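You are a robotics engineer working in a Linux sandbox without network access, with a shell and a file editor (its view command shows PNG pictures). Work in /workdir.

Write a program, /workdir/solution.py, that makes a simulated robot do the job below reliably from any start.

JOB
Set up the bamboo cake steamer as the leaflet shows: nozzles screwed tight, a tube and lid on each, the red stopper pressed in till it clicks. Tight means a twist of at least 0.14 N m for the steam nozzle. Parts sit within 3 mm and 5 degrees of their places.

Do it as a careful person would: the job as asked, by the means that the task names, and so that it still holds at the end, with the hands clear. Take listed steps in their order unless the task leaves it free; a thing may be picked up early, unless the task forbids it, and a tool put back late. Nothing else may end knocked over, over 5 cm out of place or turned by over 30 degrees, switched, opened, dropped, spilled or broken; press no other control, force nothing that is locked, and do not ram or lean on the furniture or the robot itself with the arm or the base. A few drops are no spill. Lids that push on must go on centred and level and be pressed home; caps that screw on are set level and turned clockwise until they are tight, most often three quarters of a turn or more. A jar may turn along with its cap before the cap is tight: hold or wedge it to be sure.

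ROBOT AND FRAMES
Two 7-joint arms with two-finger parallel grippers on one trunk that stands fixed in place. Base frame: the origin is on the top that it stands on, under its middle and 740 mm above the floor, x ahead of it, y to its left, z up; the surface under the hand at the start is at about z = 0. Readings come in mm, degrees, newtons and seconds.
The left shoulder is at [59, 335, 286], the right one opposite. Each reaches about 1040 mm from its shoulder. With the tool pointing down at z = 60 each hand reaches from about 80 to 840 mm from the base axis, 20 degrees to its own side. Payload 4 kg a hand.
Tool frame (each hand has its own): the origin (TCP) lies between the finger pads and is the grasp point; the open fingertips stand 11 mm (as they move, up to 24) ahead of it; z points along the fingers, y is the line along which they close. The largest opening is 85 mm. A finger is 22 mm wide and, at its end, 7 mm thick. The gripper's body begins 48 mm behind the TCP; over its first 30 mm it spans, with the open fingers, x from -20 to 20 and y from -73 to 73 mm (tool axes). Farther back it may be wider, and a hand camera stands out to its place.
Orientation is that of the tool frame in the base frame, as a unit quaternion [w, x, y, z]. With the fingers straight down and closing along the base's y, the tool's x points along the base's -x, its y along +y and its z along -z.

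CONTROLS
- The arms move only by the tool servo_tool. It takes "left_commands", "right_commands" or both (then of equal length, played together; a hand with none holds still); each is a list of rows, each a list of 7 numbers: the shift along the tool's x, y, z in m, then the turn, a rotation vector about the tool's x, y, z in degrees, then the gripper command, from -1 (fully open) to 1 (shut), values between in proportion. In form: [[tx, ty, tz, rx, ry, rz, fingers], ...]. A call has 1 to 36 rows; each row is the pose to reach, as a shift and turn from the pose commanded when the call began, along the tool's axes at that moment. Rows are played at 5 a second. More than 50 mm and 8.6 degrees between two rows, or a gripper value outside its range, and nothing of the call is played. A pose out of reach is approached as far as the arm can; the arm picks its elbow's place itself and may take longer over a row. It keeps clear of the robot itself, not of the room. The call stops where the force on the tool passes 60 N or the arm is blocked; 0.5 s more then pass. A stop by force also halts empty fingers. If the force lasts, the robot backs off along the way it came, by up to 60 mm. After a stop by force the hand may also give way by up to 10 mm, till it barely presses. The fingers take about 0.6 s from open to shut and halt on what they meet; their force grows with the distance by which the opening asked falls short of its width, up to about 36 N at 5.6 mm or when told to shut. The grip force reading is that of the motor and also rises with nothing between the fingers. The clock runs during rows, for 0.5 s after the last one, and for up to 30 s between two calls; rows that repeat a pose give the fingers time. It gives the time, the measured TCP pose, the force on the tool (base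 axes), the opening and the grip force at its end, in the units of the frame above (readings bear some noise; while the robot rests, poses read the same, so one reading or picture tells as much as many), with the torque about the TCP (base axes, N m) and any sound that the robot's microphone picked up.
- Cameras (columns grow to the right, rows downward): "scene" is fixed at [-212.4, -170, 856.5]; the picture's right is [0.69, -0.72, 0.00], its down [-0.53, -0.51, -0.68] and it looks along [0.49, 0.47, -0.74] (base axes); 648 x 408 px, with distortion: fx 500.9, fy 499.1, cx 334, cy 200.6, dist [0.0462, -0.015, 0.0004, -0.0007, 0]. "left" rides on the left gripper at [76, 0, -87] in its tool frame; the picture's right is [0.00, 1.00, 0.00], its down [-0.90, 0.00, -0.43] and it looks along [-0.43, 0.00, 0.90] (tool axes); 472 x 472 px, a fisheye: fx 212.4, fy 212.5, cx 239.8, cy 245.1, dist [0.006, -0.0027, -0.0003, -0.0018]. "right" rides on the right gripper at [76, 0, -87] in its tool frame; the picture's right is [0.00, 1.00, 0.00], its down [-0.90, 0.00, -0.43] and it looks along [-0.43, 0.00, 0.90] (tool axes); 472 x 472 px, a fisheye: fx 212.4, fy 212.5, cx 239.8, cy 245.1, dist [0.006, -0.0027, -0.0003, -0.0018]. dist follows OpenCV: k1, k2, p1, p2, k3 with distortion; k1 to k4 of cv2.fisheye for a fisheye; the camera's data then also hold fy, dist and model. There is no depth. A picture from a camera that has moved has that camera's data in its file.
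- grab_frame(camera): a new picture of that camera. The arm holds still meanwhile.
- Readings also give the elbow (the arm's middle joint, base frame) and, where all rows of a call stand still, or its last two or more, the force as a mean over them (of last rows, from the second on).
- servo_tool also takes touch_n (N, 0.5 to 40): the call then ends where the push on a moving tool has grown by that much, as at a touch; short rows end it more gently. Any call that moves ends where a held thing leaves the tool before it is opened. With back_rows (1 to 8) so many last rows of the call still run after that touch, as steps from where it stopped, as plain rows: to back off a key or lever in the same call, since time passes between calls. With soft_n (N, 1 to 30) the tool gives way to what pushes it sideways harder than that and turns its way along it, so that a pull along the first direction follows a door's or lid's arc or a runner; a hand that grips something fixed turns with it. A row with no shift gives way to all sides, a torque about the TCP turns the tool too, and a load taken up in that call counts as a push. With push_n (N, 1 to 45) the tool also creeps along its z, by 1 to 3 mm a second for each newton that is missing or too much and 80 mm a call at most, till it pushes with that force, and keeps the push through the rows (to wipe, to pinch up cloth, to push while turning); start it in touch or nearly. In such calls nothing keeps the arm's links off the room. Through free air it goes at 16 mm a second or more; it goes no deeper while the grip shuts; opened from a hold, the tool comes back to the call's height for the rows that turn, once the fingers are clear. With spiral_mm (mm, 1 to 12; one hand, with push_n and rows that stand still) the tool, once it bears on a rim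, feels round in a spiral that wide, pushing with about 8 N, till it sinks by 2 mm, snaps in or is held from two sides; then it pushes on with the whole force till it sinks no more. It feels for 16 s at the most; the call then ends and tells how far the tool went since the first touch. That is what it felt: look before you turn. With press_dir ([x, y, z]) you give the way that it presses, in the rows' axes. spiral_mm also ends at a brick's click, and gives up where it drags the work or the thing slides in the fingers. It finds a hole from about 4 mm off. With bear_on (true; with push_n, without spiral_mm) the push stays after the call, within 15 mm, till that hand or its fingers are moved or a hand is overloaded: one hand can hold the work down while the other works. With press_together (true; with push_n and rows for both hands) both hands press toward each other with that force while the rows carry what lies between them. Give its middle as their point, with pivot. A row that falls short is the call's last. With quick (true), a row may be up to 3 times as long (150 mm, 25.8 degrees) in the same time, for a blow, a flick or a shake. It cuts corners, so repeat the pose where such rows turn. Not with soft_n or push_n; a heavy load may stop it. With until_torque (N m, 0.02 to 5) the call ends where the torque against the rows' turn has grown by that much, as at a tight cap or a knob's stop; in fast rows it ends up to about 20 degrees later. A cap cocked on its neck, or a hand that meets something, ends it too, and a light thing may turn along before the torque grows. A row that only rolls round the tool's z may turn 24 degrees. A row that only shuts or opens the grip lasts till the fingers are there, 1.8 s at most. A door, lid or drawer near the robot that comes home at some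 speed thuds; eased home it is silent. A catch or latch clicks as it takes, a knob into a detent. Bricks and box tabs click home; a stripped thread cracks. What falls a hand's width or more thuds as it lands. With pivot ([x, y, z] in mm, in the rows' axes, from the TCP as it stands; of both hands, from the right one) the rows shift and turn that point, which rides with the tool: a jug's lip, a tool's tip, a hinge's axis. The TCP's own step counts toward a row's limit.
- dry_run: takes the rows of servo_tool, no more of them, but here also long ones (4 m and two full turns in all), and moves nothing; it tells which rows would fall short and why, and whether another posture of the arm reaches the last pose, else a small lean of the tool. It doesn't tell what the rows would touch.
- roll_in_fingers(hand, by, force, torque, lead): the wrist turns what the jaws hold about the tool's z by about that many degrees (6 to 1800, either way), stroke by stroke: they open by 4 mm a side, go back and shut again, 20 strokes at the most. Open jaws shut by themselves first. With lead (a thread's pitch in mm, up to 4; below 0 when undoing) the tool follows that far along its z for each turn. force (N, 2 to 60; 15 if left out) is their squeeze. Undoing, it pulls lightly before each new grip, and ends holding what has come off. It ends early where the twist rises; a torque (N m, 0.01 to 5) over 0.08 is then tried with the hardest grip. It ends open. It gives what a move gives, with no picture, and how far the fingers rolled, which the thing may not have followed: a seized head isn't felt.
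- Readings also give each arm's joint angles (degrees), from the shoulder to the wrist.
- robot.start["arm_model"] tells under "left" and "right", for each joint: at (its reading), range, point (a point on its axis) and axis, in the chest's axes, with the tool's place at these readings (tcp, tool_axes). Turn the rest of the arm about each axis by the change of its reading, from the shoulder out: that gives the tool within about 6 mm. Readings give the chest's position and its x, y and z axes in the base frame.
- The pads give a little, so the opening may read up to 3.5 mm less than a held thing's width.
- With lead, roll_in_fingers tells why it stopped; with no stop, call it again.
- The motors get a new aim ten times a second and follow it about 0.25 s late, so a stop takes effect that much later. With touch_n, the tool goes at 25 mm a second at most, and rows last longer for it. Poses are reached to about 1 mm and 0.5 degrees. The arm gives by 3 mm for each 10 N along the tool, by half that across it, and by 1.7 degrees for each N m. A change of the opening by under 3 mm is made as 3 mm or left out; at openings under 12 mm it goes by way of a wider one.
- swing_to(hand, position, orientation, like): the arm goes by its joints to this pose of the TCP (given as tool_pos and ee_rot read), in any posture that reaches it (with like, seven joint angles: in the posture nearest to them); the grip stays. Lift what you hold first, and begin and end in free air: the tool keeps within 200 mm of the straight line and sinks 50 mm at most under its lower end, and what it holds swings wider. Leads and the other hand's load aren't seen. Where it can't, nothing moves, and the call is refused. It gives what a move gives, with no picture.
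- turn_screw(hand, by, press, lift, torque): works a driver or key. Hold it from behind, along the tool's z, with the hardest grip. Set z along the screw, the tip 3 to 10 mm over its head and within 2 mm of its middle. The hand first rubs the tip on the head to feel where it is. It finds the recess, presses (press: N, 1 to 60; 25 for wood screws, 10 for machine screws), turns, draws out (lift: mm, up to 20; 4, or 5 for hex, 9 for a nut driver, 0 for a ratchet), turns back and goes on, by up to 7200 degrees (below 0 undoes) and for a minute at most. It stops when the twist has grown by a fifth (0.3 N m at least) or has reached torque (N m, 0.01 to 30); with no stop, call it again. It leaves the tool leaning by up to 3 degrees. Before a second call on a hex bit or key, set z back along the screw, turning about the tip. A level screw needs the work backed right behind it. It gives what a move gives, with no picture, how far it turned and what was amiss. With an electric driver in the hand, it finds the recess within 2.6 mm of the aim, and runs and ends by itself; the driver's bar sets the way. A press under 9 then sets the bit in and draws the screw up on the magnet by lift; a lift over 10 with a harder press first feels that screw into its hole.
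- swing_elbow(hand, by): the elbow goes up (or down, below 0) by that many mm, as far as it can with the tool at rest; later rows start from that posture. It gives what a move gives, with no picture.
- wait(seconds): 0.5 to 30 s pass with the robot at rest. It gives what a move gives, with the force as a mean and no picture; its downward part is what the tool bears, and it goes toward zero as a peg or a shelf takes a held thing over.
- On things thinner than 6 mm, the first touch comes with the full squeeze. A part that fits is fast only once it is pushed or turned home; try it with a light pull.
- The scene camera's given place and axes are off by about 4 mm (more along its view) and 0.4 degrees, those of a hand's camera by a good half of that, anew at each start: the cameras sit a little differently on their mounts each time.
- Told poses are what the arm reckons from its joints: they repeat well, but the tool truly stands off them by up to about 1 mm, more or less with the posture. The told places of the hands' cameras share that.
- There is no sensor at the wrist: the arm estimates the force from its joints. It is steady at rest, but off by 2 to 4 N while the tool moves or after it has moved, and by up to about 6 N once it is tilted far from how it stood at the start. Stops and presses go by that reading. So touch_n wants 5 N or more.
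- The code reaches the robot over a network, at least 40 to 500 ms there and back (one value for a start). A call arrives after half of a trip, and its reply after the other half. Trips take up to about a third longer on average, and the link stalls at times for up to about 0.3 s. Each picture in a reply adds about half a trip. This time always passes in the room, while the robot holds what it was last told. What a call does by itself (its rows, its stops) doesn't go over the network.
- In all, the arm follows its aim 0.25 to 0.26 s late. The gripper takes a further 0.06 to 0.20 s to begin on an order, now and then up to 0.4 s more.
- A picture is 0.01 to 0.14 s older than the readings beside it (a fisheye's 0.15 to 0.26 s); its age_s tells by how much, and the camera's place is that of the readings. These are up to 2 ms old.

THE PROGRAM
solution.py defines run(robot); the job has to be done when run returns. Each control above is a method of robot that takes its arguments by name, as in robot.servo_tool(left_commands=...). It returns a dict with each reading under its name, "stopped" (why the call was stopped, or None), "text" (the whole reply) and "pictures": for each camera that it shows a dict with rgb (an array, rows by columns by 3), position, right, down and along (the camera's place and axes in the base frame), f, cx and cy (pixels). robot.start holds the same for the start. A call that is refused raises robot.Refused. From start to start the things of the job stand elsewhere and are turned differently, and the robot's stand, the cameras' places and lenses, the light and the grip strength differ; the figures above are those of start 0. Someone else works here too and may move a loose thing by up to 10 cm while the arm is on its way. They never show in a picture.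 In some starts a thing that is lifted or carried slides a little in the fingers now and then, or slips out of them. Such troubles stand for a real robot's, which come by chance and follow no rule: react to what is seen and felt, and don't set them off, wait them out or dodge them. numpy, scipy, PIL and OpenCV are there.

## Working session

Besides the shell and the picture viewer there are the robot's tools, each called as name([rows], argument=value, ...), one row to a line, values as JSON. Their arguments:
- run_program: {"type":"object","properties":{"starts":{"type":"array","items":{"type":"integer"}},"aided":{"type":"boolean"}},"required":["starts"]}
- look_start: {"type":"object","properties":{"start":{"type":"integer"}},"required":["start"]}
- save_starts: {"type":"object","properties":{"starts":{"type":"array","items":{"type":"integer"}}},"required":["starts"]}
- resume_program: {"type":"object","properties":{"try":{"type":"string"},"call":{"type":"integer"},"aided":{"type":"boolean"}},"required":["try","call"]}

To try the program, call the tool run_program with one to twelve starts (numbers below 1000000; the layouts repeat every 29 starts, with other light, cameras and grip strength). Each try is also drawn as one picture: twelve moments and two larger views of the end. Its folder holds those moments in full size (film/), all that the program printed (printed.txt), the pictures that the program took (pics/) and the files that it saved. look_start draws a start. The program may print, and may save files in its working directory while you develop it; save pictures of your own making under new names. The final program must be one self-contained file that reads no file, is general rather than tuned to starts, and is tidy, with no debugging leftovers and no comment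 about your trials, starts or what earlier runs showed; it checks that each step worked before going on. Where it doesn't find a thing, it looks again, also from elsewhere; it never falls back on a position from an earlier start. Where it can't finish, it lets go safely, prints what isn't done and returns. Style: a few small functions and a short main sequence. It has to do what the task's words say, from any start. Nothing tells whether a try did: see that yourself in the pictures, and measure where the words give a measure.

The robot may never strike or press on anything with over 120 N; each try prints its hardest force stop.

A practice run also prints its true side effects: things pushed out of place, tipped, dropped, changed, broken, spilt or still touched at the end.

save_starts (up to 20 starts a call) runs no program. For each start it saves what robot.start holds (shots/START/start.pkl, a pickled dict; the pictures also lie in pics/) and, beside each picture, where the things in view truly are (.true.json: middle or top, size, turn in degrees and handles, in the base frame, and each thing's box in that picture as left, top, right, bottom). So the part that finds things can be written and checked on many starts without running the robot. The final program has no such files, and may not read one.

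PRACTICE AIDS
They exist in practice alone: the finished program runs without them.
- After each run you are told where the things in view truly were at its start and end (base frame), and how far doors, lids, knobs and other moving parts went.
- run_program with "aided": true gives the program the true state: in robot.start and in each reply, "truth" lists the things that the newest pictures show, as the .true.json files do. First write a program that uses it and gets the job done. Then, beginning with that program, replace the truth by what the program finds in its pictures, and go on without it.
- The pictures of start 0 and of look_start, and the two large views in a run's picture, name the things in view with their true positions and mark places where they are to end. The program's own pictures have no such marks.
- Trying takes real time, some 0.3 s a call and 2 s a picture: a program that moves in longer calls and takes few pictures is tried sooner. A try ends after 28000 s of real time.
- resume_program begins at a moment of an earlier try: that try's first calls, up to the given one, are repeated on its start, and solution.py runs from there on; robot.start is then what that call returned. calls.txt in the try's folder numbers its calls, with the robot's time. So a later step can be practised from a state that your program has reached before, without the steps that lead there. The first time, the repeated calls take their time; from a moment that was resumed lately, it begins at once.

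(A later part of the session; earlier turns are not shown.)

View /workdir/pics/t.png

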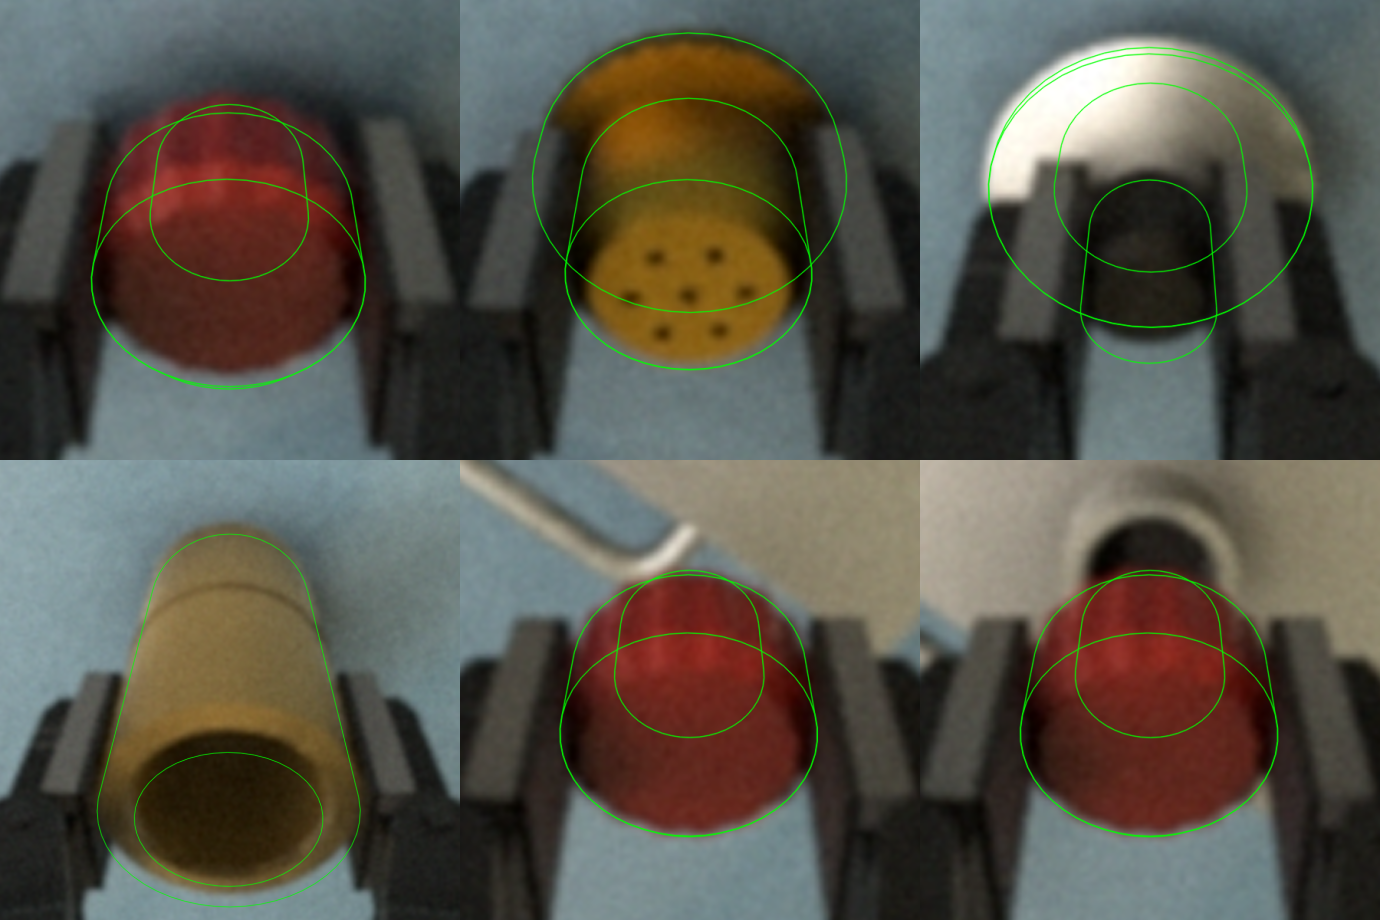

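```bash
cd /workdir; cat build.sh; wc -l src/*.py dev.py; cat src/a_head.py src/b_vision.py
```

```text
#!/bin/bash
# build.sh [dev file]  -> solution.py
cd /workdir; cat src/[a-z]_*.py > core.py; cp core.py solution.py; [ -n "$1" ] && cat $1 >> solution.py; python3 -m py_compile solution.py
   54 src/a_head.py
  324 src/b_vision.py
   94 src/c_world.py
  142 src/d_arm.py
  272 src/e_skills.py
   56 dev.py
  942 total
"""Sets up the bamboo cake steamer in the leaflet's order: stopper, nozzles, tubes, lids.

Lengths are in mm and angles in degrees. A hand's own frame has x toward its camera, y along the closing
line and z toward the wrist. Its pose is [x, y, z, yaw, pitch]: yaw is the bearing of the camera side,
and pitch leans the hand about the closing line (above 0 with the camera side down).
"""
from collections import namedtuple
from itertools import product

import cv2
import numpy as np
from scipy.ndimage import map_coordinates, maximum_filter
from scipy.optimize import least_squares
from scipy.spatial.transform import Rotation

# Every part is round: a stack of bands (lower height, its radius, upper height, its radius, colour).
BANDS = {
    "stopper": [(0, 10, 12, 10, "dark"), (12, 15.7, 26, 15.7, "red"), (26, 15.7, 29, 13, "red")],
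    "nozzle": [(0, 21, 5.5, 21, "yellow"), (5.5, 14.5, 24, 14.5, "yellow"), (24, 14.5, 27, 11.5, "yellow")],
    "tube": [(0, 21, 80, 21, "bamboo"), (80.1, 15, 80.1, 15, "dark")],
    "lid": [(0, 13.5, 8, 13.5, "steel"), (8, 22.5, 10, 22.5, "steel"), (10, 22.5, 17, 8, "steel"),
            (17, 8, 34, 8, "knob")],
    "stud": [(0, 5, 10, 5, "brass"), (10, 5, 12, 3.5, "brass")],
    "neck": [(11.5, 11, 11.5, 11, "dark")],
}

# For each loose kind: how many there are, the height at which it is gripped, its width there,
# its lean when it has fallen over, and the height of its foot when it is just set on its seat.
Kind = namedtuple("Kind", "count grip width fallen set_on")
KINDS = {"stopper": Kind(1, 24.0, 31.7, 90, 84.0), "nozzle": Kind(3, 19.0, 28.6, 109, 86.0),
         "tube": Kind(3, 60.0, 41.6, 90, 87.0), "lid": Kind(3, 29.5, 16.4, 121, 159.0)}

# The chest: its top plate, its seats along it (the filler neck, then three studs), the height of each
# thing's foot when it is home, and the colour and height of the blob by which each shows from afar.
PLATE_Z, PLATE_HALF, CHEST_HALF = 81.0, (162.0, 73.0), (195.0, 73.0)
SEATS = (127.0, 53.0, -29.0, -111.0)
HOME = {"neck": 81.0, "stud": 81.0, "stopper": 83.0, "nozzle": 81.5, "tube": 87.0, "lid": 159.0}
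BLOBS = {"stud": ("brass", 87), "nozzle": ("yellow", 93), "tube": ("dark", 167), "lid": ("knob", 185)}

# The robot: upper arm, forearm, wrist to TCP, and its stand as (x, y, yaw, half length, half width, rim, top).
UPPER_ARM, FOREARM, HAND = 420.8, 314.4, 309.5
STAND = [(-12, 0, 0, 87, 25, 0, 100), (0, 0, 0, 0, 0, 45, 90), (-40, 0, 0, 40, 0, 25, 900)]
TO_TOOL = np.diag([1.0, -1.0, -1.0])

ATTEMPTS = 8


class Setback(Exception):
    """A step went wrong in a way that another attempt may mend."""


class Unfinished(Exception):
    """The job cannot be taken further."""


# ---------------------------------------------------------------- shapes

def turn(yaw, pitch=0.0):
    (cos_z, cos_y), (sin_z, sin_y) = np.cos(np.radians([yaw, pitch])), np.sin(np.radians([yaw, pitch]))
    return np.array([[cos_z * cos_y, -sin_z, cos_z * sin_y], [sin_z * cos_y, cos_z, sin_z * sin_y], [-sin_y, 0, cos_y]])


def heading(yaw):
    return turn(yaw)[:, 0]


def bearing_of(vector):
    return np.degrees(np.arctan2(vector[1], vector[0]))


def wrap(angle):
    return (angle + 180) % 360 - 180


def gap(a, b):
    """Level distance between two points."""
    return float(np.hypot(a[0] - b[0], a[1] - b[1]))


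def band_points(band, count):
    angles = np.linspace(0, 2 * np.pi, count, endpoint=False)
    return np.vstack([np.c_[r * np.cos(angles), r * np.sin(angles), np.full(count, z)]
                      for z, r in (band[0:2], band[2:4])])


def hand_blocks(opening, cut=0.0):
    """Points that fill the hand, in its own frame: two pads, two links, the palm, the cameras, the wrist."""
    pad, tip = opening / 2, 24 - 13 * (opening / 85) ** 2
    slabs = [((-11, 11, pad, pad + 9, cut - tip), (-11, 11, pad, pad + 14, 38 - tip)),
             ((-19, 19, pad, pad + 27, 42 - tip), (-19, 19, 10, 73, 72))]
    slabs += [[(back, front, -outer, -inner, z) for back, front, inner, outer, z in slab] for slab in slabs]
    slabs += [((-20, 20, -35, 35, 48), (-38, 38, -38, 38, 100)), ((-54, 100, -25, 25, 82), (-54, 100, -45, 45, 170)),
              ((-45, 45, -45, 45, 170), (-45, 45, -45, 45, HAND))]
    return [np.array([(x, y, z) for back, front, left, right, z in np.linspace(*slab, 4)
                      for x in np.linspace(back, front, 5) for y in np.linspace(left, right, 3)]) for slab in slabs]


class Part:
    """A round thing whose axis starts at foot and leans from upright toward a bearing."""

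    def __init__(self, kind, foot, lean=0.0, bearing=0.0):
        self.kind, self.foot, self.lean, self.bearing = kind, np.array(foot, float), lean, bearing
        self.axes = turn(bearing, lean)
        self.length = BANDS[kind][-1][2]
        self.middle = self.at(self.length / 2)

    @classmethod
    def resting(cls, kind, middle, floor=0.0, lean=0.0, bearing=0.0):
        """The part at rest on a level surface, with its middle over a given point."""
        part = cls(kind, (0, 0, 0), lean, bearing)
        return part.moved([*(middle[:2] - part.middle[:2]), floor - part.points()[:, 2].min()])

    def at(self, height):
        return self.foot + height * self.axes[:, 2]

    def place(self, local):
        return self.foot + local @ self.axes.T

    def points(self):
        return self.place(np.vstack([band_points(band, 12) for band in BANDS[self.kind]]))

    def moved(self, shift, lean=0.0, bearing=0.0):
        """The part shifted, and turned about its middle."""
        lean, bearing = self.lean + lean, self.bearing + bearing
        return Part(self.kind, self.middle + shift - turn(bearing, lean)[:, 2] * self.length / 2, lean, bearing)

    def carried(self, pose):
        """Where a part given in a hand's own frame is with the hand at a pose."""
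        return Part(self.kind, pose[:3] + turn(*pose[3:]) @ self.foot, self.lean + pose[4], pose[3])


def along_chest(chest, offset, z):
    """The point at a given height over the middle line of the chest, which is (x, y, yaw)."""
    return np.array([chest[0], chest[1], z]) + offset * heading(chest[2])


def on_plate(chest, point):
    return bool(np.all(np.abs((point - along_chest(chest, 0, 0)) @ turn(chest[2]))[:2] < PLATE_HALF))


# ---------------------------------------------------------------- pictures

def sample(image, pixels):
    return map_coordinates(image, [pixels[..., 1], pixels[..., 0]], order=1)


def colour_layers(rgb):
    """How warm, how red and how light each pixel is beside the table, which is the bluest thing in view."""
    shades = np.log(cv2.GaussianBlur(rgb.astype(np.float32), (0, 0), 0.7) + 6)
    warm, light = shades[..., 0] - shades[..., 2], shades.mean(axis=2)
    lit = light > np.percentile(light, 85) - 0.7
    shades -= np.median(shades[lit & (warm < np.percentile(warm[lit], 12) + 0.06)], axis=0)
    return shades[..., 0] - shades[..., 2], shades[..., 0] - shades[..., 1], shades.mean(axis=2)


def colour_masks(warm, red, light):
    table = (warm < 0.16) & (red < 0.1) & (light > -1.0)
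    is_red = (red > 0.55) & (red > 0.62 * warm)
    yellow, dark = (warm > 0.62) & ~is_red, light < -0.55
    sunk = cv2.morphologyEx(light, cv2.MORPH_BLACKHAT, np.ones((25, 25)))
    usual = cv2.medianBlur(np.uint8(np.clip(warm * 100, 0, 255)), 41) / 100
    masks = dict(table=table, red=is_red, yellow=yellow, dark=dark | (sunk > 0.5), brass=warm > usual + 0.15,
                 steel=~(table | yellow | is_red | dark), bamboo=(warm > 0.35) & ~is_red,
                 knob=~(yellow | is_red) & (dark | (sunk > 0.4)))
    return {name: mask.astype(np.float32) for name, mask in masks.items()}


class View:
    """A picture of a hand's fisheye, taken at a pose and with an opening of that hand."""

    def __init__(self, picture, pose, opening, error):
        self.picture, self.pose = picture, pose
        self.mount(error)
        self.layers = colour_layers(picture["rgb"])
        self.masks = colour_masks(*self.layers)
        rows, columns = np.indices(self.layers[0].shape)
        self.clear = np.float32(np.hypot(columns - picture["cx"], rows - picture["cy"]) < 1.06 * picture["f"])
        for block in hand_blocks(opening)[:5]:
            self.clear *= 1 - cv2.dilate(self.shadow(pose[:3] + block @ turn(*pose[3:]).T), np.ones((5, 5)))

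    def mount(self, error):
        """Corrects the told place of the camera by a shift and a turn in its own axes."""
        told = np.array([self.picture[name] for name in ("right", "down", "along")])
        self.eye = self.picture["position"] + error[:3] @ told
        self.axes = Rotation.from_rotvec(error[3:], degrees=True).as_matrix() @ told
        return self

    def stretch(self, angle):
        return np.polyval([*self.picture["dist"][::-1], 1], angle ** 2)

    def project(self, points):
        lens, local = self.picture, (points - self.eye) @ self.axes.T
        aside = np.hypot(local[..., 0], local[..., 1]) + 1e-9
        angle = np.minimum(np.arctan2(aside, local[..., 2]), 1.6)
        scale = angle * self.stretch(angle) / aside
        return local[..., :2] * scale[..., None] * (lens["f"], lens["fy"]) + (lens["cx"], lens["cy"])

    def locate(self, pixel, z):
        """Where the ray of a pixel meets the height z."""
        lens = self.picture
        flat = (np.array(pixel) - (lens["cx"], lens["cy"])) / (lens["f"], lens["fy"])
        angle = radius = np.hypot(*flat) + 1e-9
        for _ in range(4):
            angle = radius / self.stretch(angle)
        ray = np.r_[flat / radius * np.sin(angle), np.cos(angle)] @ self.axes
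        return self.eye + ray * (z - self.eye[2]) / min(ray[2], -1e-3)

    def scale(self, point):
        """Pixels for each mm at a point."""
        return self.picture["f"] / np.linalg.norm(point - self.eye)

    def shadow(self, points):
        """The mask of the pixels that a convex body covers."""
        return cv2.fillConvexPoly(np.zeros_like(self.clear), cv2.convexHull(np.int32(self.project(points))), 1)

    def share(self, colour, points):
        """The share of the points that show in a colour."""
        return sample(self.masks[colour], self.project(points)).mean()

    def shows(self, part):
        """Whether a part would be in plain view."""
        return sample(self.clear, self.project(part.points())).mean() > 0.9

    def blobs(self, colour):
        """The middle pixel and the radius of each blob of a colour."""
        depth = cv2.distanceTransform(np.uint8(self.masks[colour] * self.clear), cv2.DIST_L2, 3)
        depth = cv2.GaussianBlur(depth, (0, 0), 1)
        return [(pixel[::-1], depth[tuple(pixel)])
                for pixel in np.argwhere((depth == maximum_filter(depth, 11)) & (depth > 0.5))]

    def outlines(self, part):
        """The convex outline of each band, the farthest first: (colour, points on the part, pixels)."""
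        level = (self.eye - part.foot) @ part.axes[:, 2]
        found = []
        for band in sorted(BANDS[part.kind], key=lambda band: -max(band[0] - level, level - band[2])):
            local = band_points(band, 48)
            pixels = self.project(part.place(local)).astype(np.float32)
            hull = cv2.convexHull(pixels, returnPoints=False)[:, 0]
            found.append((band[4], local[hull], pixels[hull]))
        return found


# ---------------------------------------------------------------- finding things

def match(view, part, search, ground=None):
    """Slides the part's colours, and those of the ground round it, over the picture by up to search mm.
    Gives the best score, from 0 to 1, and the part at that place."""
    outlines, scale = view.outlines(part), view.scale(part.middle)
    pixels = np.vstack([outline[2] for outline in outlines])
    rim, reach = 2 + max(2, round(4 * scale)), round(search * scale)
    corner = np.floor(pixels.min(axis=0)).astype(int) - rim - 1
    size = np.ceil(pixels.max(axis=0)).astype(int) + rim + 2 - corner
    colours = sorted({outline[0] for outline in outlines})
    labels = np.zeros(size[::-1], np.uint8)
    for colour, _, outline in outlines:
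        cv2.fillConvexPoly(labels, np.int32((outline - corner) * 16), colours.index(colour) + 1, shift=4)
    regions = [(colour, np.maximum(cv2.GaussianBlur(np.float32(labels == index + 1), (0, 0), 1.2) - 0.6, 0))
               for index, colour in enumerate(colours)]
    distance = cv2.distanceTransform(np.uint8(labels == 0), cv2.DIST_L2, 3)
    regions += [(ground, np.float32((distance > 2) & (distance <= rim)))] if ground else []
    window = np.float32([[1, 0, reach - corner[0]], [0, 1, reach - corner[1]]])
    score = np.ones((2 * reach + 1, 2 * reach + 1))
    for colour, region in regions:
        if np.count_nonzero(region) > 0.03 * np.count_nonzero(labels):
            patch = cv2.warpAffine(view.masks[colour], window, tuple(map(int, size + 2 * reach)))
            score *= cv2.matchTemplate(patch, region / region.sum(), cv2.TM_CCORR)
    shift = np.array(cv2.minMaxLoc(cv2.GaussianBlur(score, (0, 0), 1.5))[3])
    middle = view.locate(view.project(part.middle) + shift - reach, part.middle[2])
    return score[shift[1], shift[0]], part.moved(middle - part.middle)


def edges(view, part, search):
    """Pairs the part's outline with the nearest sharp edges. Gives points on the part, the outline's normals
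    there, the edges' pixels, and the number of points that were tried."""
    outlines, points, normals = view.outlines(part), [], []
    for index, (colour, local, pixels) in enumerate(outlines):
        covers = [other[2] for k, other in enumerate(outlines) if k > index or (k < index and other[0] == colour)]
        for a, b, p, q in zip(local, np.roll(local, -1, axis=0), pixels, np.roll(pixels, -1, axis=0)):
            length = np.linalg.norm(q - p) + 1e-6
            normal = np.array([q[1] - p[1], p[0] - q[0]]) / length
            count = max(1, round(length / 3))
            for t in (np.arange(count) + 0.5) / count:
                outside = tuple(map(float, p + t * (q - p) + normal))
                if all(cv2.pointPolygonTest(cover, outside, False) < 0 for cover in covers):
                    points.append(a + t * (b - a))
                    normals.append(normal)
    points, normals = np.array(points), np.array(normals)
    pixels = view.project(part.place(points))
    steps = np.arange(-search - 1, search + 1.01, 0.25)
    lines = pixels[:, None] + steps[:, None] * normals[:, None]
    profiles = np.array([weight * sample(layer, lines) for weight, layer in zip((1, 1, 0.6), view.layers)])
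    slope = np.linalg.norm(profiles[..., 8:] - profiles[..., :-8], axis=0)
    steps, rows = steps[4:-4], np.arange(len(points))
    best = np.argmax(slope * np.exp(-0.5 * (steps / search) ** 2), axis=1)
    weights = np.maximum(slope - 0.7 * slope[rows, best, None], 0) * (np.abs(steps - steps[best, None]) <= 1.5)
    found = pixels + (weights @ steps / (weights.sum(axis=1) + 1e-9))[:, None] * normals
    clear = sample(view.clear, pixels) > 0.9
    sharp = clear & (slope[rows, best] > 0.08) & (np.abs(steps[best]) < search)
    return points[sharp], normals[sharp], found[sharp], clear.sum()


def fit_edges(view, model, spread, searches=(5, 3, 2)):
    """Finds the values, about 0 within spread, for which the part model(values) lies on the picture's edges.
    Gives them, and the share of its outline that then has an edge within a pixel."""
    def misses(trial):
        return ((view.project(model(trial).place(points)) - found) * normals).sum(axis=1)

    values = np.zeros(len(spread))
    for search in searches:
        points, normals, found, tried = edges(view, model(values), search)
        values = least_squares(lambda trial: np.r_[misses(trial), trial / spread], values, loss="cauchy",
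                               f_scale=search / 4, x_scale=spread, max_nfev=12).x
    return values, np.count_nonzero(np.abs(misses(values)) < 1) / max(tried, 20)


def sight(view, part, search, ground=None):
    """The exact place of a part that is close by and within search mm of where it is expected, or None."""
    score, near = match(view, part, search, ground)

    def model(values):
        return near.moved([*values[:2], 0], bearing=values[2])

    values, quality = fit_edges(view, model, (10, 10, 20))
    return model(values) if score > 0.3 and quality > 0.45 else None


def guess(view, kind, seed, floor, fallen):
    """The best match of a kind of part near a pixel: standing or, if asked, also fallen over any way."""
    ground = "steel" if floor else "table"

    def attempt(lean, bearing):
        middle = view.locate(seed, Part.resting(kind, np.zeros(3), floor, lean).middle[2])
        score, part = match(view, Part.resting(kind, middle, floor, lean, bearing), 28, ground)
        return score - 0.001 * lean, part

    ways = [(0, 0)] + [(KINDS[kind].fallen, bearing) for bearing in range(0, 360, 20) if fallen]
    return match(view, max((attempt(*way) for way in ways), key=lambda pair: pair[0])[1], 6, ground)


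def find_parts(view, chest, fitted, lost=None):
    """The loose parts in a picture. The lost kind is also looked for fallen over and on the chest."""
    found = []
    for colour, kinds, radius in (("yellow", ("tube", "nozzle"), 4), ("red", ("stopper",), 3), ("knob", ("lid",), 2)):
        for (seed, size), kind in product(view.blobs(colour), kinds):
            up = kind == lost and on_plate(chest, view.locate(seed, PLATE_Z + 15))
            spot = view.locate(seed, PLATE_Z * up + 15)
            ring = spot + 45 * np.array([heading(yaw) for yaw in range(0, 360, 20)])
            if (gap(spot, view.eye) < 1.6 * (view.eye[2] - PLATE_Z * up) and (up or view.share("table", ring) > 0.3)
                    and radius < size / view.scale(spot) < 7 * radius):
                found.append(guess(view, kind, seed, PLATE_Z * up, kind == lost))
    parts, taken = [], sum((view.shadow(part.points()) for part in fitted), 1 - view.clear)
    for score, part in sorted(found, key=lambda pair: -pair[0]):
        area = view.shadow(part.points())
        if score > 0.64 and np.count_nonzero(area * taken) < 0.3 * area.sum():
            parts.append(part)
            taken += area
    return parts


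def find_chest(view, tops):
    """Looks for the kinds on top of the four seats in a row on a plain plate. Gives the chest or None."""
    first, last = ([view.locate(seed, z) for seed, _ in view.blobs(colour)] for colour, z in map(BLOBS.get, tops[1::2]))
    length = np.linspace(-145, 145, 12)
    plate, beyond, end = (np.array(list(product(xs, ys, [0])))
                          for xs, ys in ((length, (-55, 55)), (length, (-100, 100)), ((128, 140), (-55, -40, 40, 55))))
    best, least = None, 0.4
    for a, b in product(first, last):
        if abs(gap(a, b) - (SEATS[1] - SEATS[3])) < 8:
            chest = np.r_[((a + b) / 2 - SEATS[2] * heading(bearing_of(a - b)))[:2], bearing_of(a - b)]
            centre, axes = along_chest(chest, 0, PLATE_Z), turn(chest[2])
            score = view.share("steel", centre + plate @ axes.T) ** 2 * (view.share("steel", centre + end @ axes.T) > 0.5)
            score *= min(view.share("table", centre + beyond @ axes.T) / 0.25, 1)
            for offset, kind in zip(SEATS, tops):
                if score > least:
                    score *= match(view, Part(kind, along_chest(chest, offset, HOME[kind])), 6)[0]
            best, least = (chest, score) if score > least else (best, least)
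    return best
```

```bash
cd /workdir; cat src/c_world.py src/d_arm.py
```

```text
# ---------------------------------------------------------------- the work place

class Cell:
    """The robot with its latest readings, and what is known of the things before it."""

    def __init__(self, robot):
        self.robot, self.readings, self.heard = robot, dict(robot.start), ""
        self.arms = [Arm(self, "left"), Arm(self, "right")]
        self.working = self.arms[0]
        self.chest, self.loose, self.views, self.lost = None, [], [], None
        self.stacks = [["neck"], ["stud"], ["stud"], ["stud"]]

    def call(self, control, **arguments):
        try:
            reply = getattr(self.robot, control)(**arguments)
        except self.robot.Refused as refusal:
            raise Setback(f"{control} was refused: {refusal}") from refusal
        self.readings.update(reply)
        self.heard += str(reply.get("heard") or "")
        return reply

    def seated(self, seat, kind, z=None):
        """A part on a seat, with its foot at home or at a given height."""
        return Part(kind, along_chest(self.chest, SEATS[seat], z or HOME[kind]))

    def fitted(self):
        stacks = [] if self.chest is None else self.stacks
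        return [self.seated(seat, kind) for seat, stack in enumerate(stacks) for kind in stack]

    def tops(self):
        return [stack[-1] for stack in self.stacks]

    def top(self, seat):
        return self.seated(seat, self.tops()[seat])

    def note(self, view):
        """Takes the loose parts in a picture, and the chest if it isn't known, into the record."""
        if self.chest is None:
            self.chest = find_chest(view, self.tops())
        for part in find_parts(view, self.chest, self.fitted(), self.lost):
            self.forget(part)
            self.loose.append(part)
        self.views.append(view)

    def forget(self, part):
        self.loose = [other for other in self.loose if gap(other.middle, part.middle) > 35]

    def lacks(self, kinds):
        """Whether the chest or any part of these kinds has yet to be found."""
        known = [part.kind for part in self.loose] + sum(self.stacks, [])
        return self.chest is None or any(known.count(kind) < KINDS[kind].count for kind in kinds)

    def obstacles(self, arm, but=None):
        """All that an arm must keep off, but for what is in one part's place, as rows like those of STAND."""
        rows = STAND + [(0, 0, 0, 2000, 2000, 0, 0)] + [(*each.shoulder[:2], 0, 0, 0, 60, 340) for each in self.arms]
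        rows += [(*each.parking[:2], 0, 0, 0, 120, 900) for each in self.arms if each is not arm]
        rows += [] if self.chest is None else [(*self.chest, *CHEST_HALF, 0, PLATE_Z)]
        rows += [(*part.middle[:2], part.bearing, np.sin(np.radians(part.lean)) * part.length / 2, 0,
                  max(band[1] for band in BANDS[part.kind]), part.points()[:, 2].max())
                 for part in self.loose + self.fitted() if but is None or gap(part.middle, but.middle) > 20]
        return np.array(rows)


def distances(points, obstacles):
    """How far each point is beside, and how far above, each obstacle."""
    x, y, yaw, length, width, rim, top = obstacles.T
    local = np.subtract.outer(points[:, 0] + 1j * points[:, 1], x + 1j * y) * np.exp(-1j * np.radians(yaw))
    beside = np.hypot(np.maximum(abs(local.real) - length, 0), np.maximum(abs(local.imag) - width, 0)) - rim
    return beside, np.subtract.outer(points[:, 2], top)


def room(points, pose, obstacles):
    """The least room round points of a hand at a pose. What they just pass over counts as well clear."""
    beside, above = distances(pose[:3] + points @ turn(*pose[3:]).T, obstacles)
    return np.maximum(beside, above + 20 * (above > 7)).min()


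def raised(pose, up, back=0.0):
    """The pose higher up, and drawn back from its camera side."""
    return pose + np.r_[-back * heading(pose[3])[:2], up, 0, 0]


def grip_on(kind, lean):
    """A part in the hand's own frame as it is to be gripped, leaning by so much from the hand's axis."""
    corner = 11 * (np.cos(np.radians(lean)) + abs(np.sin(np.radians(lean))) - 1)
    return Part(kind, (0, 0, -12) - (KINDS[kind].grip + corner) * turn(0, lean)[:, 2], lean)


def pose_for(held, part, yaw):
    """The pose at which what the hand holds is in the place of a part."""
    pitch = part.lean * np.cos(np.radians(yaw - part.bearing)) - held.lean
    return np.r_[part.foot - turn(yaw, pitch) @ held.foot, yaw, pitch]


# ---------------------------------------------------------------- an arm

class Arm:
    def __init__(self, cell, side):
        self.cell, self.side, self.sign = cell, side, 1 if side == "left" else -1
        self.shoulder = np.array([60.0, 330.0 * self.sign, 286.0])
        self.parking = self.outpost(35, 370, 300)
        self.camera_error, self.asked_opening, self.held = np.zeros(6), 85.0, None

    def read(self, name):
        return np.array(self.cell.readings[f"{self.side}_{name}"], float)

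    def tool_axes(self):
        return Rotation.from_quat(np.roll(self.read("ee_rot"), -1)).as_matrix()

    def pose(self):
        axes = self.tool_axes() @ TO_TOOL
        return np.r_[self.read("tool_pos"), bearing_of(axes[:, 1]) - 90, bearing_of((axes[2, 2], -axes[2, 0]))]

    def outpost(self, bearing, radius, z):
        """The pose straight down at a bearing from the shoulder, counted toward the arm's own side."""
        return np.r_[(self.shoulder + radius * heading(self.sign * bearing))[:2], z, self.sign * bearing, 0]

    def wrist(self, pose):
        """The wrist as seen from the shoulder."""
        return pose[:3] + HAND * turn(*pose[3:])[:, 2] - self.shoulder

    def joints(self, pose):
        """The joint angles for a pose with the elbow straight up, or None if it is out of easy reach."""
        wrist = self.wrist(pose)
        span, bearing = np.linalg.norm(wrist), bearing_of(wrist)
        if not 255 < span < 705 or abs(bearing) > 125:
            return None
        elbow = np.degrees(np.arccos((span ** 2 - UPPER_ARM ** 2 - FOREARM ** 2) / (2 * UPPER_ARM * FOREARM)))
        shoulder = np.degrees(np.arccos(wrist[2] / span) - np.arcsin(FOREARM / span * np.sin(np.radians(elbow))))
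        rest = turn(bearing, shoulder + elbow).T @ turn(*pose[3:]) @ np.diag([-1, 1, -1])
        twist, roll = bearing_of(rest[:, 2]), bearing_of((-rest[2, 0], rest[2, 1]))
        bend = np.degrees(np.arccos(np.clip(rest[2, 2], -1, 1)))
        if bend > 110 or abs(twist) > 100 or abs(roll) > 150:
            return None
        return np.array([-self.sign * bearing, shoulder, 0, elbow, self.sign * twist, bend, self.sign * roll])

    def stance(self, held, part, opening, away):
        """The best pose that puts what is held in a part's place and can be raised by away: (cost, pose)."""
        obstacles, hand = self.cell.obstacles(self, part), np.vstack(hand_blocks(opening, cut=10))
        best = (np.inf, None)
        for yaw in part.bearing + np.arange(0, 360, 180 if part.lean else 15):
            pose = pose_for(held, part, yaw)
            joints = self.joints(pose)
            if joints is not None and self.joints(raised(pose, *away)) is not None:
                least = min(room(hand, pose, obstacles), room(np.r_[hand, held.points()], raised(pose, *away), obstacles))
                cost = (3 * max(30 - least, 0) + 0.1 * abs(joints[6] - self.read("joint angles")[6])
                        + 0.3 * max(abs(joints[6]) - 100, 0) + 0.2 * abs(joints[4]) + 0.5 * max(55 - joints[3], 0))
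                best = (cost, pose) if least > 7 and cost < best[0] else best
        return best

    def route(self, goal):
        """Poses that lead to a goal: up, across over all that is in the way, and down."""
        start = self.pose()
        a, b = self.wrist(start), self.wrist(goal)
        roll = -self.sign * self.read("joint angles")[6]
        rolls = roll + wrap(start[3] - bearing_of(a) - roll), wrap(goal[3] - bearing_of(b))
        count = int(max(gap(a, b) / 35, abs(rolls[1] - rolls[0]) / 7, abs(goal[4] - start[4]) / 7)) + 2
        points = np.vstack(hand_blocks(self.read("opening")) + ([self.held.points()] if self.held else []))
        obstacles = self.cell.obstacles(self)
        obstacles = obstacles[obstacles[:, 6] < 300]
        poses = []
        for t in np.linspace(0, 1, count):
            wrist = a + t * (b - a)
            wrist[:2] *= max(1, min(265, np.hypot(*a[:2]), np.hypot(*b[:2])) / np.hypot(*wrist[:2]))
            angles = bearing_of(wrist) + np.interp(t, (0, 1), rolls), start[4] + t * (goal[4] - start[4])
            pose = np.r_[self.shoulder + wrist - HAND * turn(*angles)[:, 2], angles]
            beside, above = distances(pose[:3] + points @ turn(*angles).T, obstacles)
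            least = np.where(obstacles[:, 6] == 0, 45 if self.held else 92, 18)
            poses.append(raised(pose, max((least - above)[beside < 22].max(), 0)))
        poses = np.array(poses)
        steps = np.abs(np.subtract.outer(np.arange(count), np.arange(count)))
        poses[:, 2] = (poses[:, 2] - 30 * np.maximum(steps - 1, 0)).max(axis=1)
        return [*poses, goal]

    def servo(self, poses, **options):
        """Plays one row for each pose."""
        axes, origin = self.tool_axes(), self.read("tool_pos")
        rows = [[*((pose[:3] - origin) @ axes / 1000),
                 *Rotation.from_matrix(axes.T @ turn(*pose[3:]) @ TO_TOOL).as_rotvec(degrees=True),
                 1 - 2 * self.asked_opening / 85] for pose in poses]
        return self.cell.call("servo_tool", **{f"{self.side}_commands": np.array(rows).tolist()}, **options)

    def follow(self, corners, **options):
        """Goes in straight lines through poses. Tells whether something stopped it."""
        poses = [self.pose()]
        for corner in corners:
            change = corner - poses[-1]
            change[3] = wrap(change[3])
            count = max(np.linalg.norm(change[:3]) / 47, np.hypot(*change[3:]) / 8)
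            poses += list(np.linspace(poses[-1], poses[-1] + change, int(count) + 2)[1:])
        return any(self.servo(poses[first:first + 20], **options)["stopped"] for first in range(1, len(poses), 20))

    def is_at(self, pose, within):
        off = self.pose() - pose
        return np.linalg.norm(off[:3]) < within and np.hypot(wrap(off[3]), off[4]) < within

    def swing(self, pose):
        """Goes to a pose by the joints, ending with the elbow straight up."""
        orientation = np.roll(Rotation.from_matrix(turn(*pose[3:]) @ TO_TOOL).as_quat(), 1)
        self.cell.call("swing_to", hand=self.side, position=pose[:3].tolist(), orientation=orientation.tolist(),
                       like=self.joints(pose).tolist())

    def go(self, pose):
        """Travels to a pose, once the other arm is out of the way."""
        for other in self.cell.arms:
            if other is not self and pose is not self.parking and not other.is_at(other.parking, 30):
                other.go(other.parking)
        self.cell.working = self
        for _ in range(3):
            stopped = self.follow(self.route(pose))
            self.check_hold()
            if stopped or np.linalg.norm(self.read("contact_force")) > 9:
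                raise Setback("the arm met something on its way")
            if abs(self.read("joint angles")[2]) > 30:
                self.cell.call("swing_elbow", hand=self.side, by=100)
            if self.is_at(pose, 4):
                return
        raise Setback("the arm does not get there")

    def set_fingers(self, opening):
        self.asked_opening = opening
        self.servo([self.pose()])

    def check_hold(self):
        if self.held and abs(self.read("opening") - KINDS[self.held.kind].width) > 4:
            self.cell.lost, self.held = self.held.kind, None
            raise Setback(f"the {self.cell.lost} is not in the fingers")

    def view(self, picture):
        return View(picture, self.pose(), self.read("opening"), self.camera_error)

    def look(self):
        self.cell.call("wait", seconds=0.5)
        return self.view(self.cell.call("grab_frame", camera=self.side)["pictures"][self.side])
```

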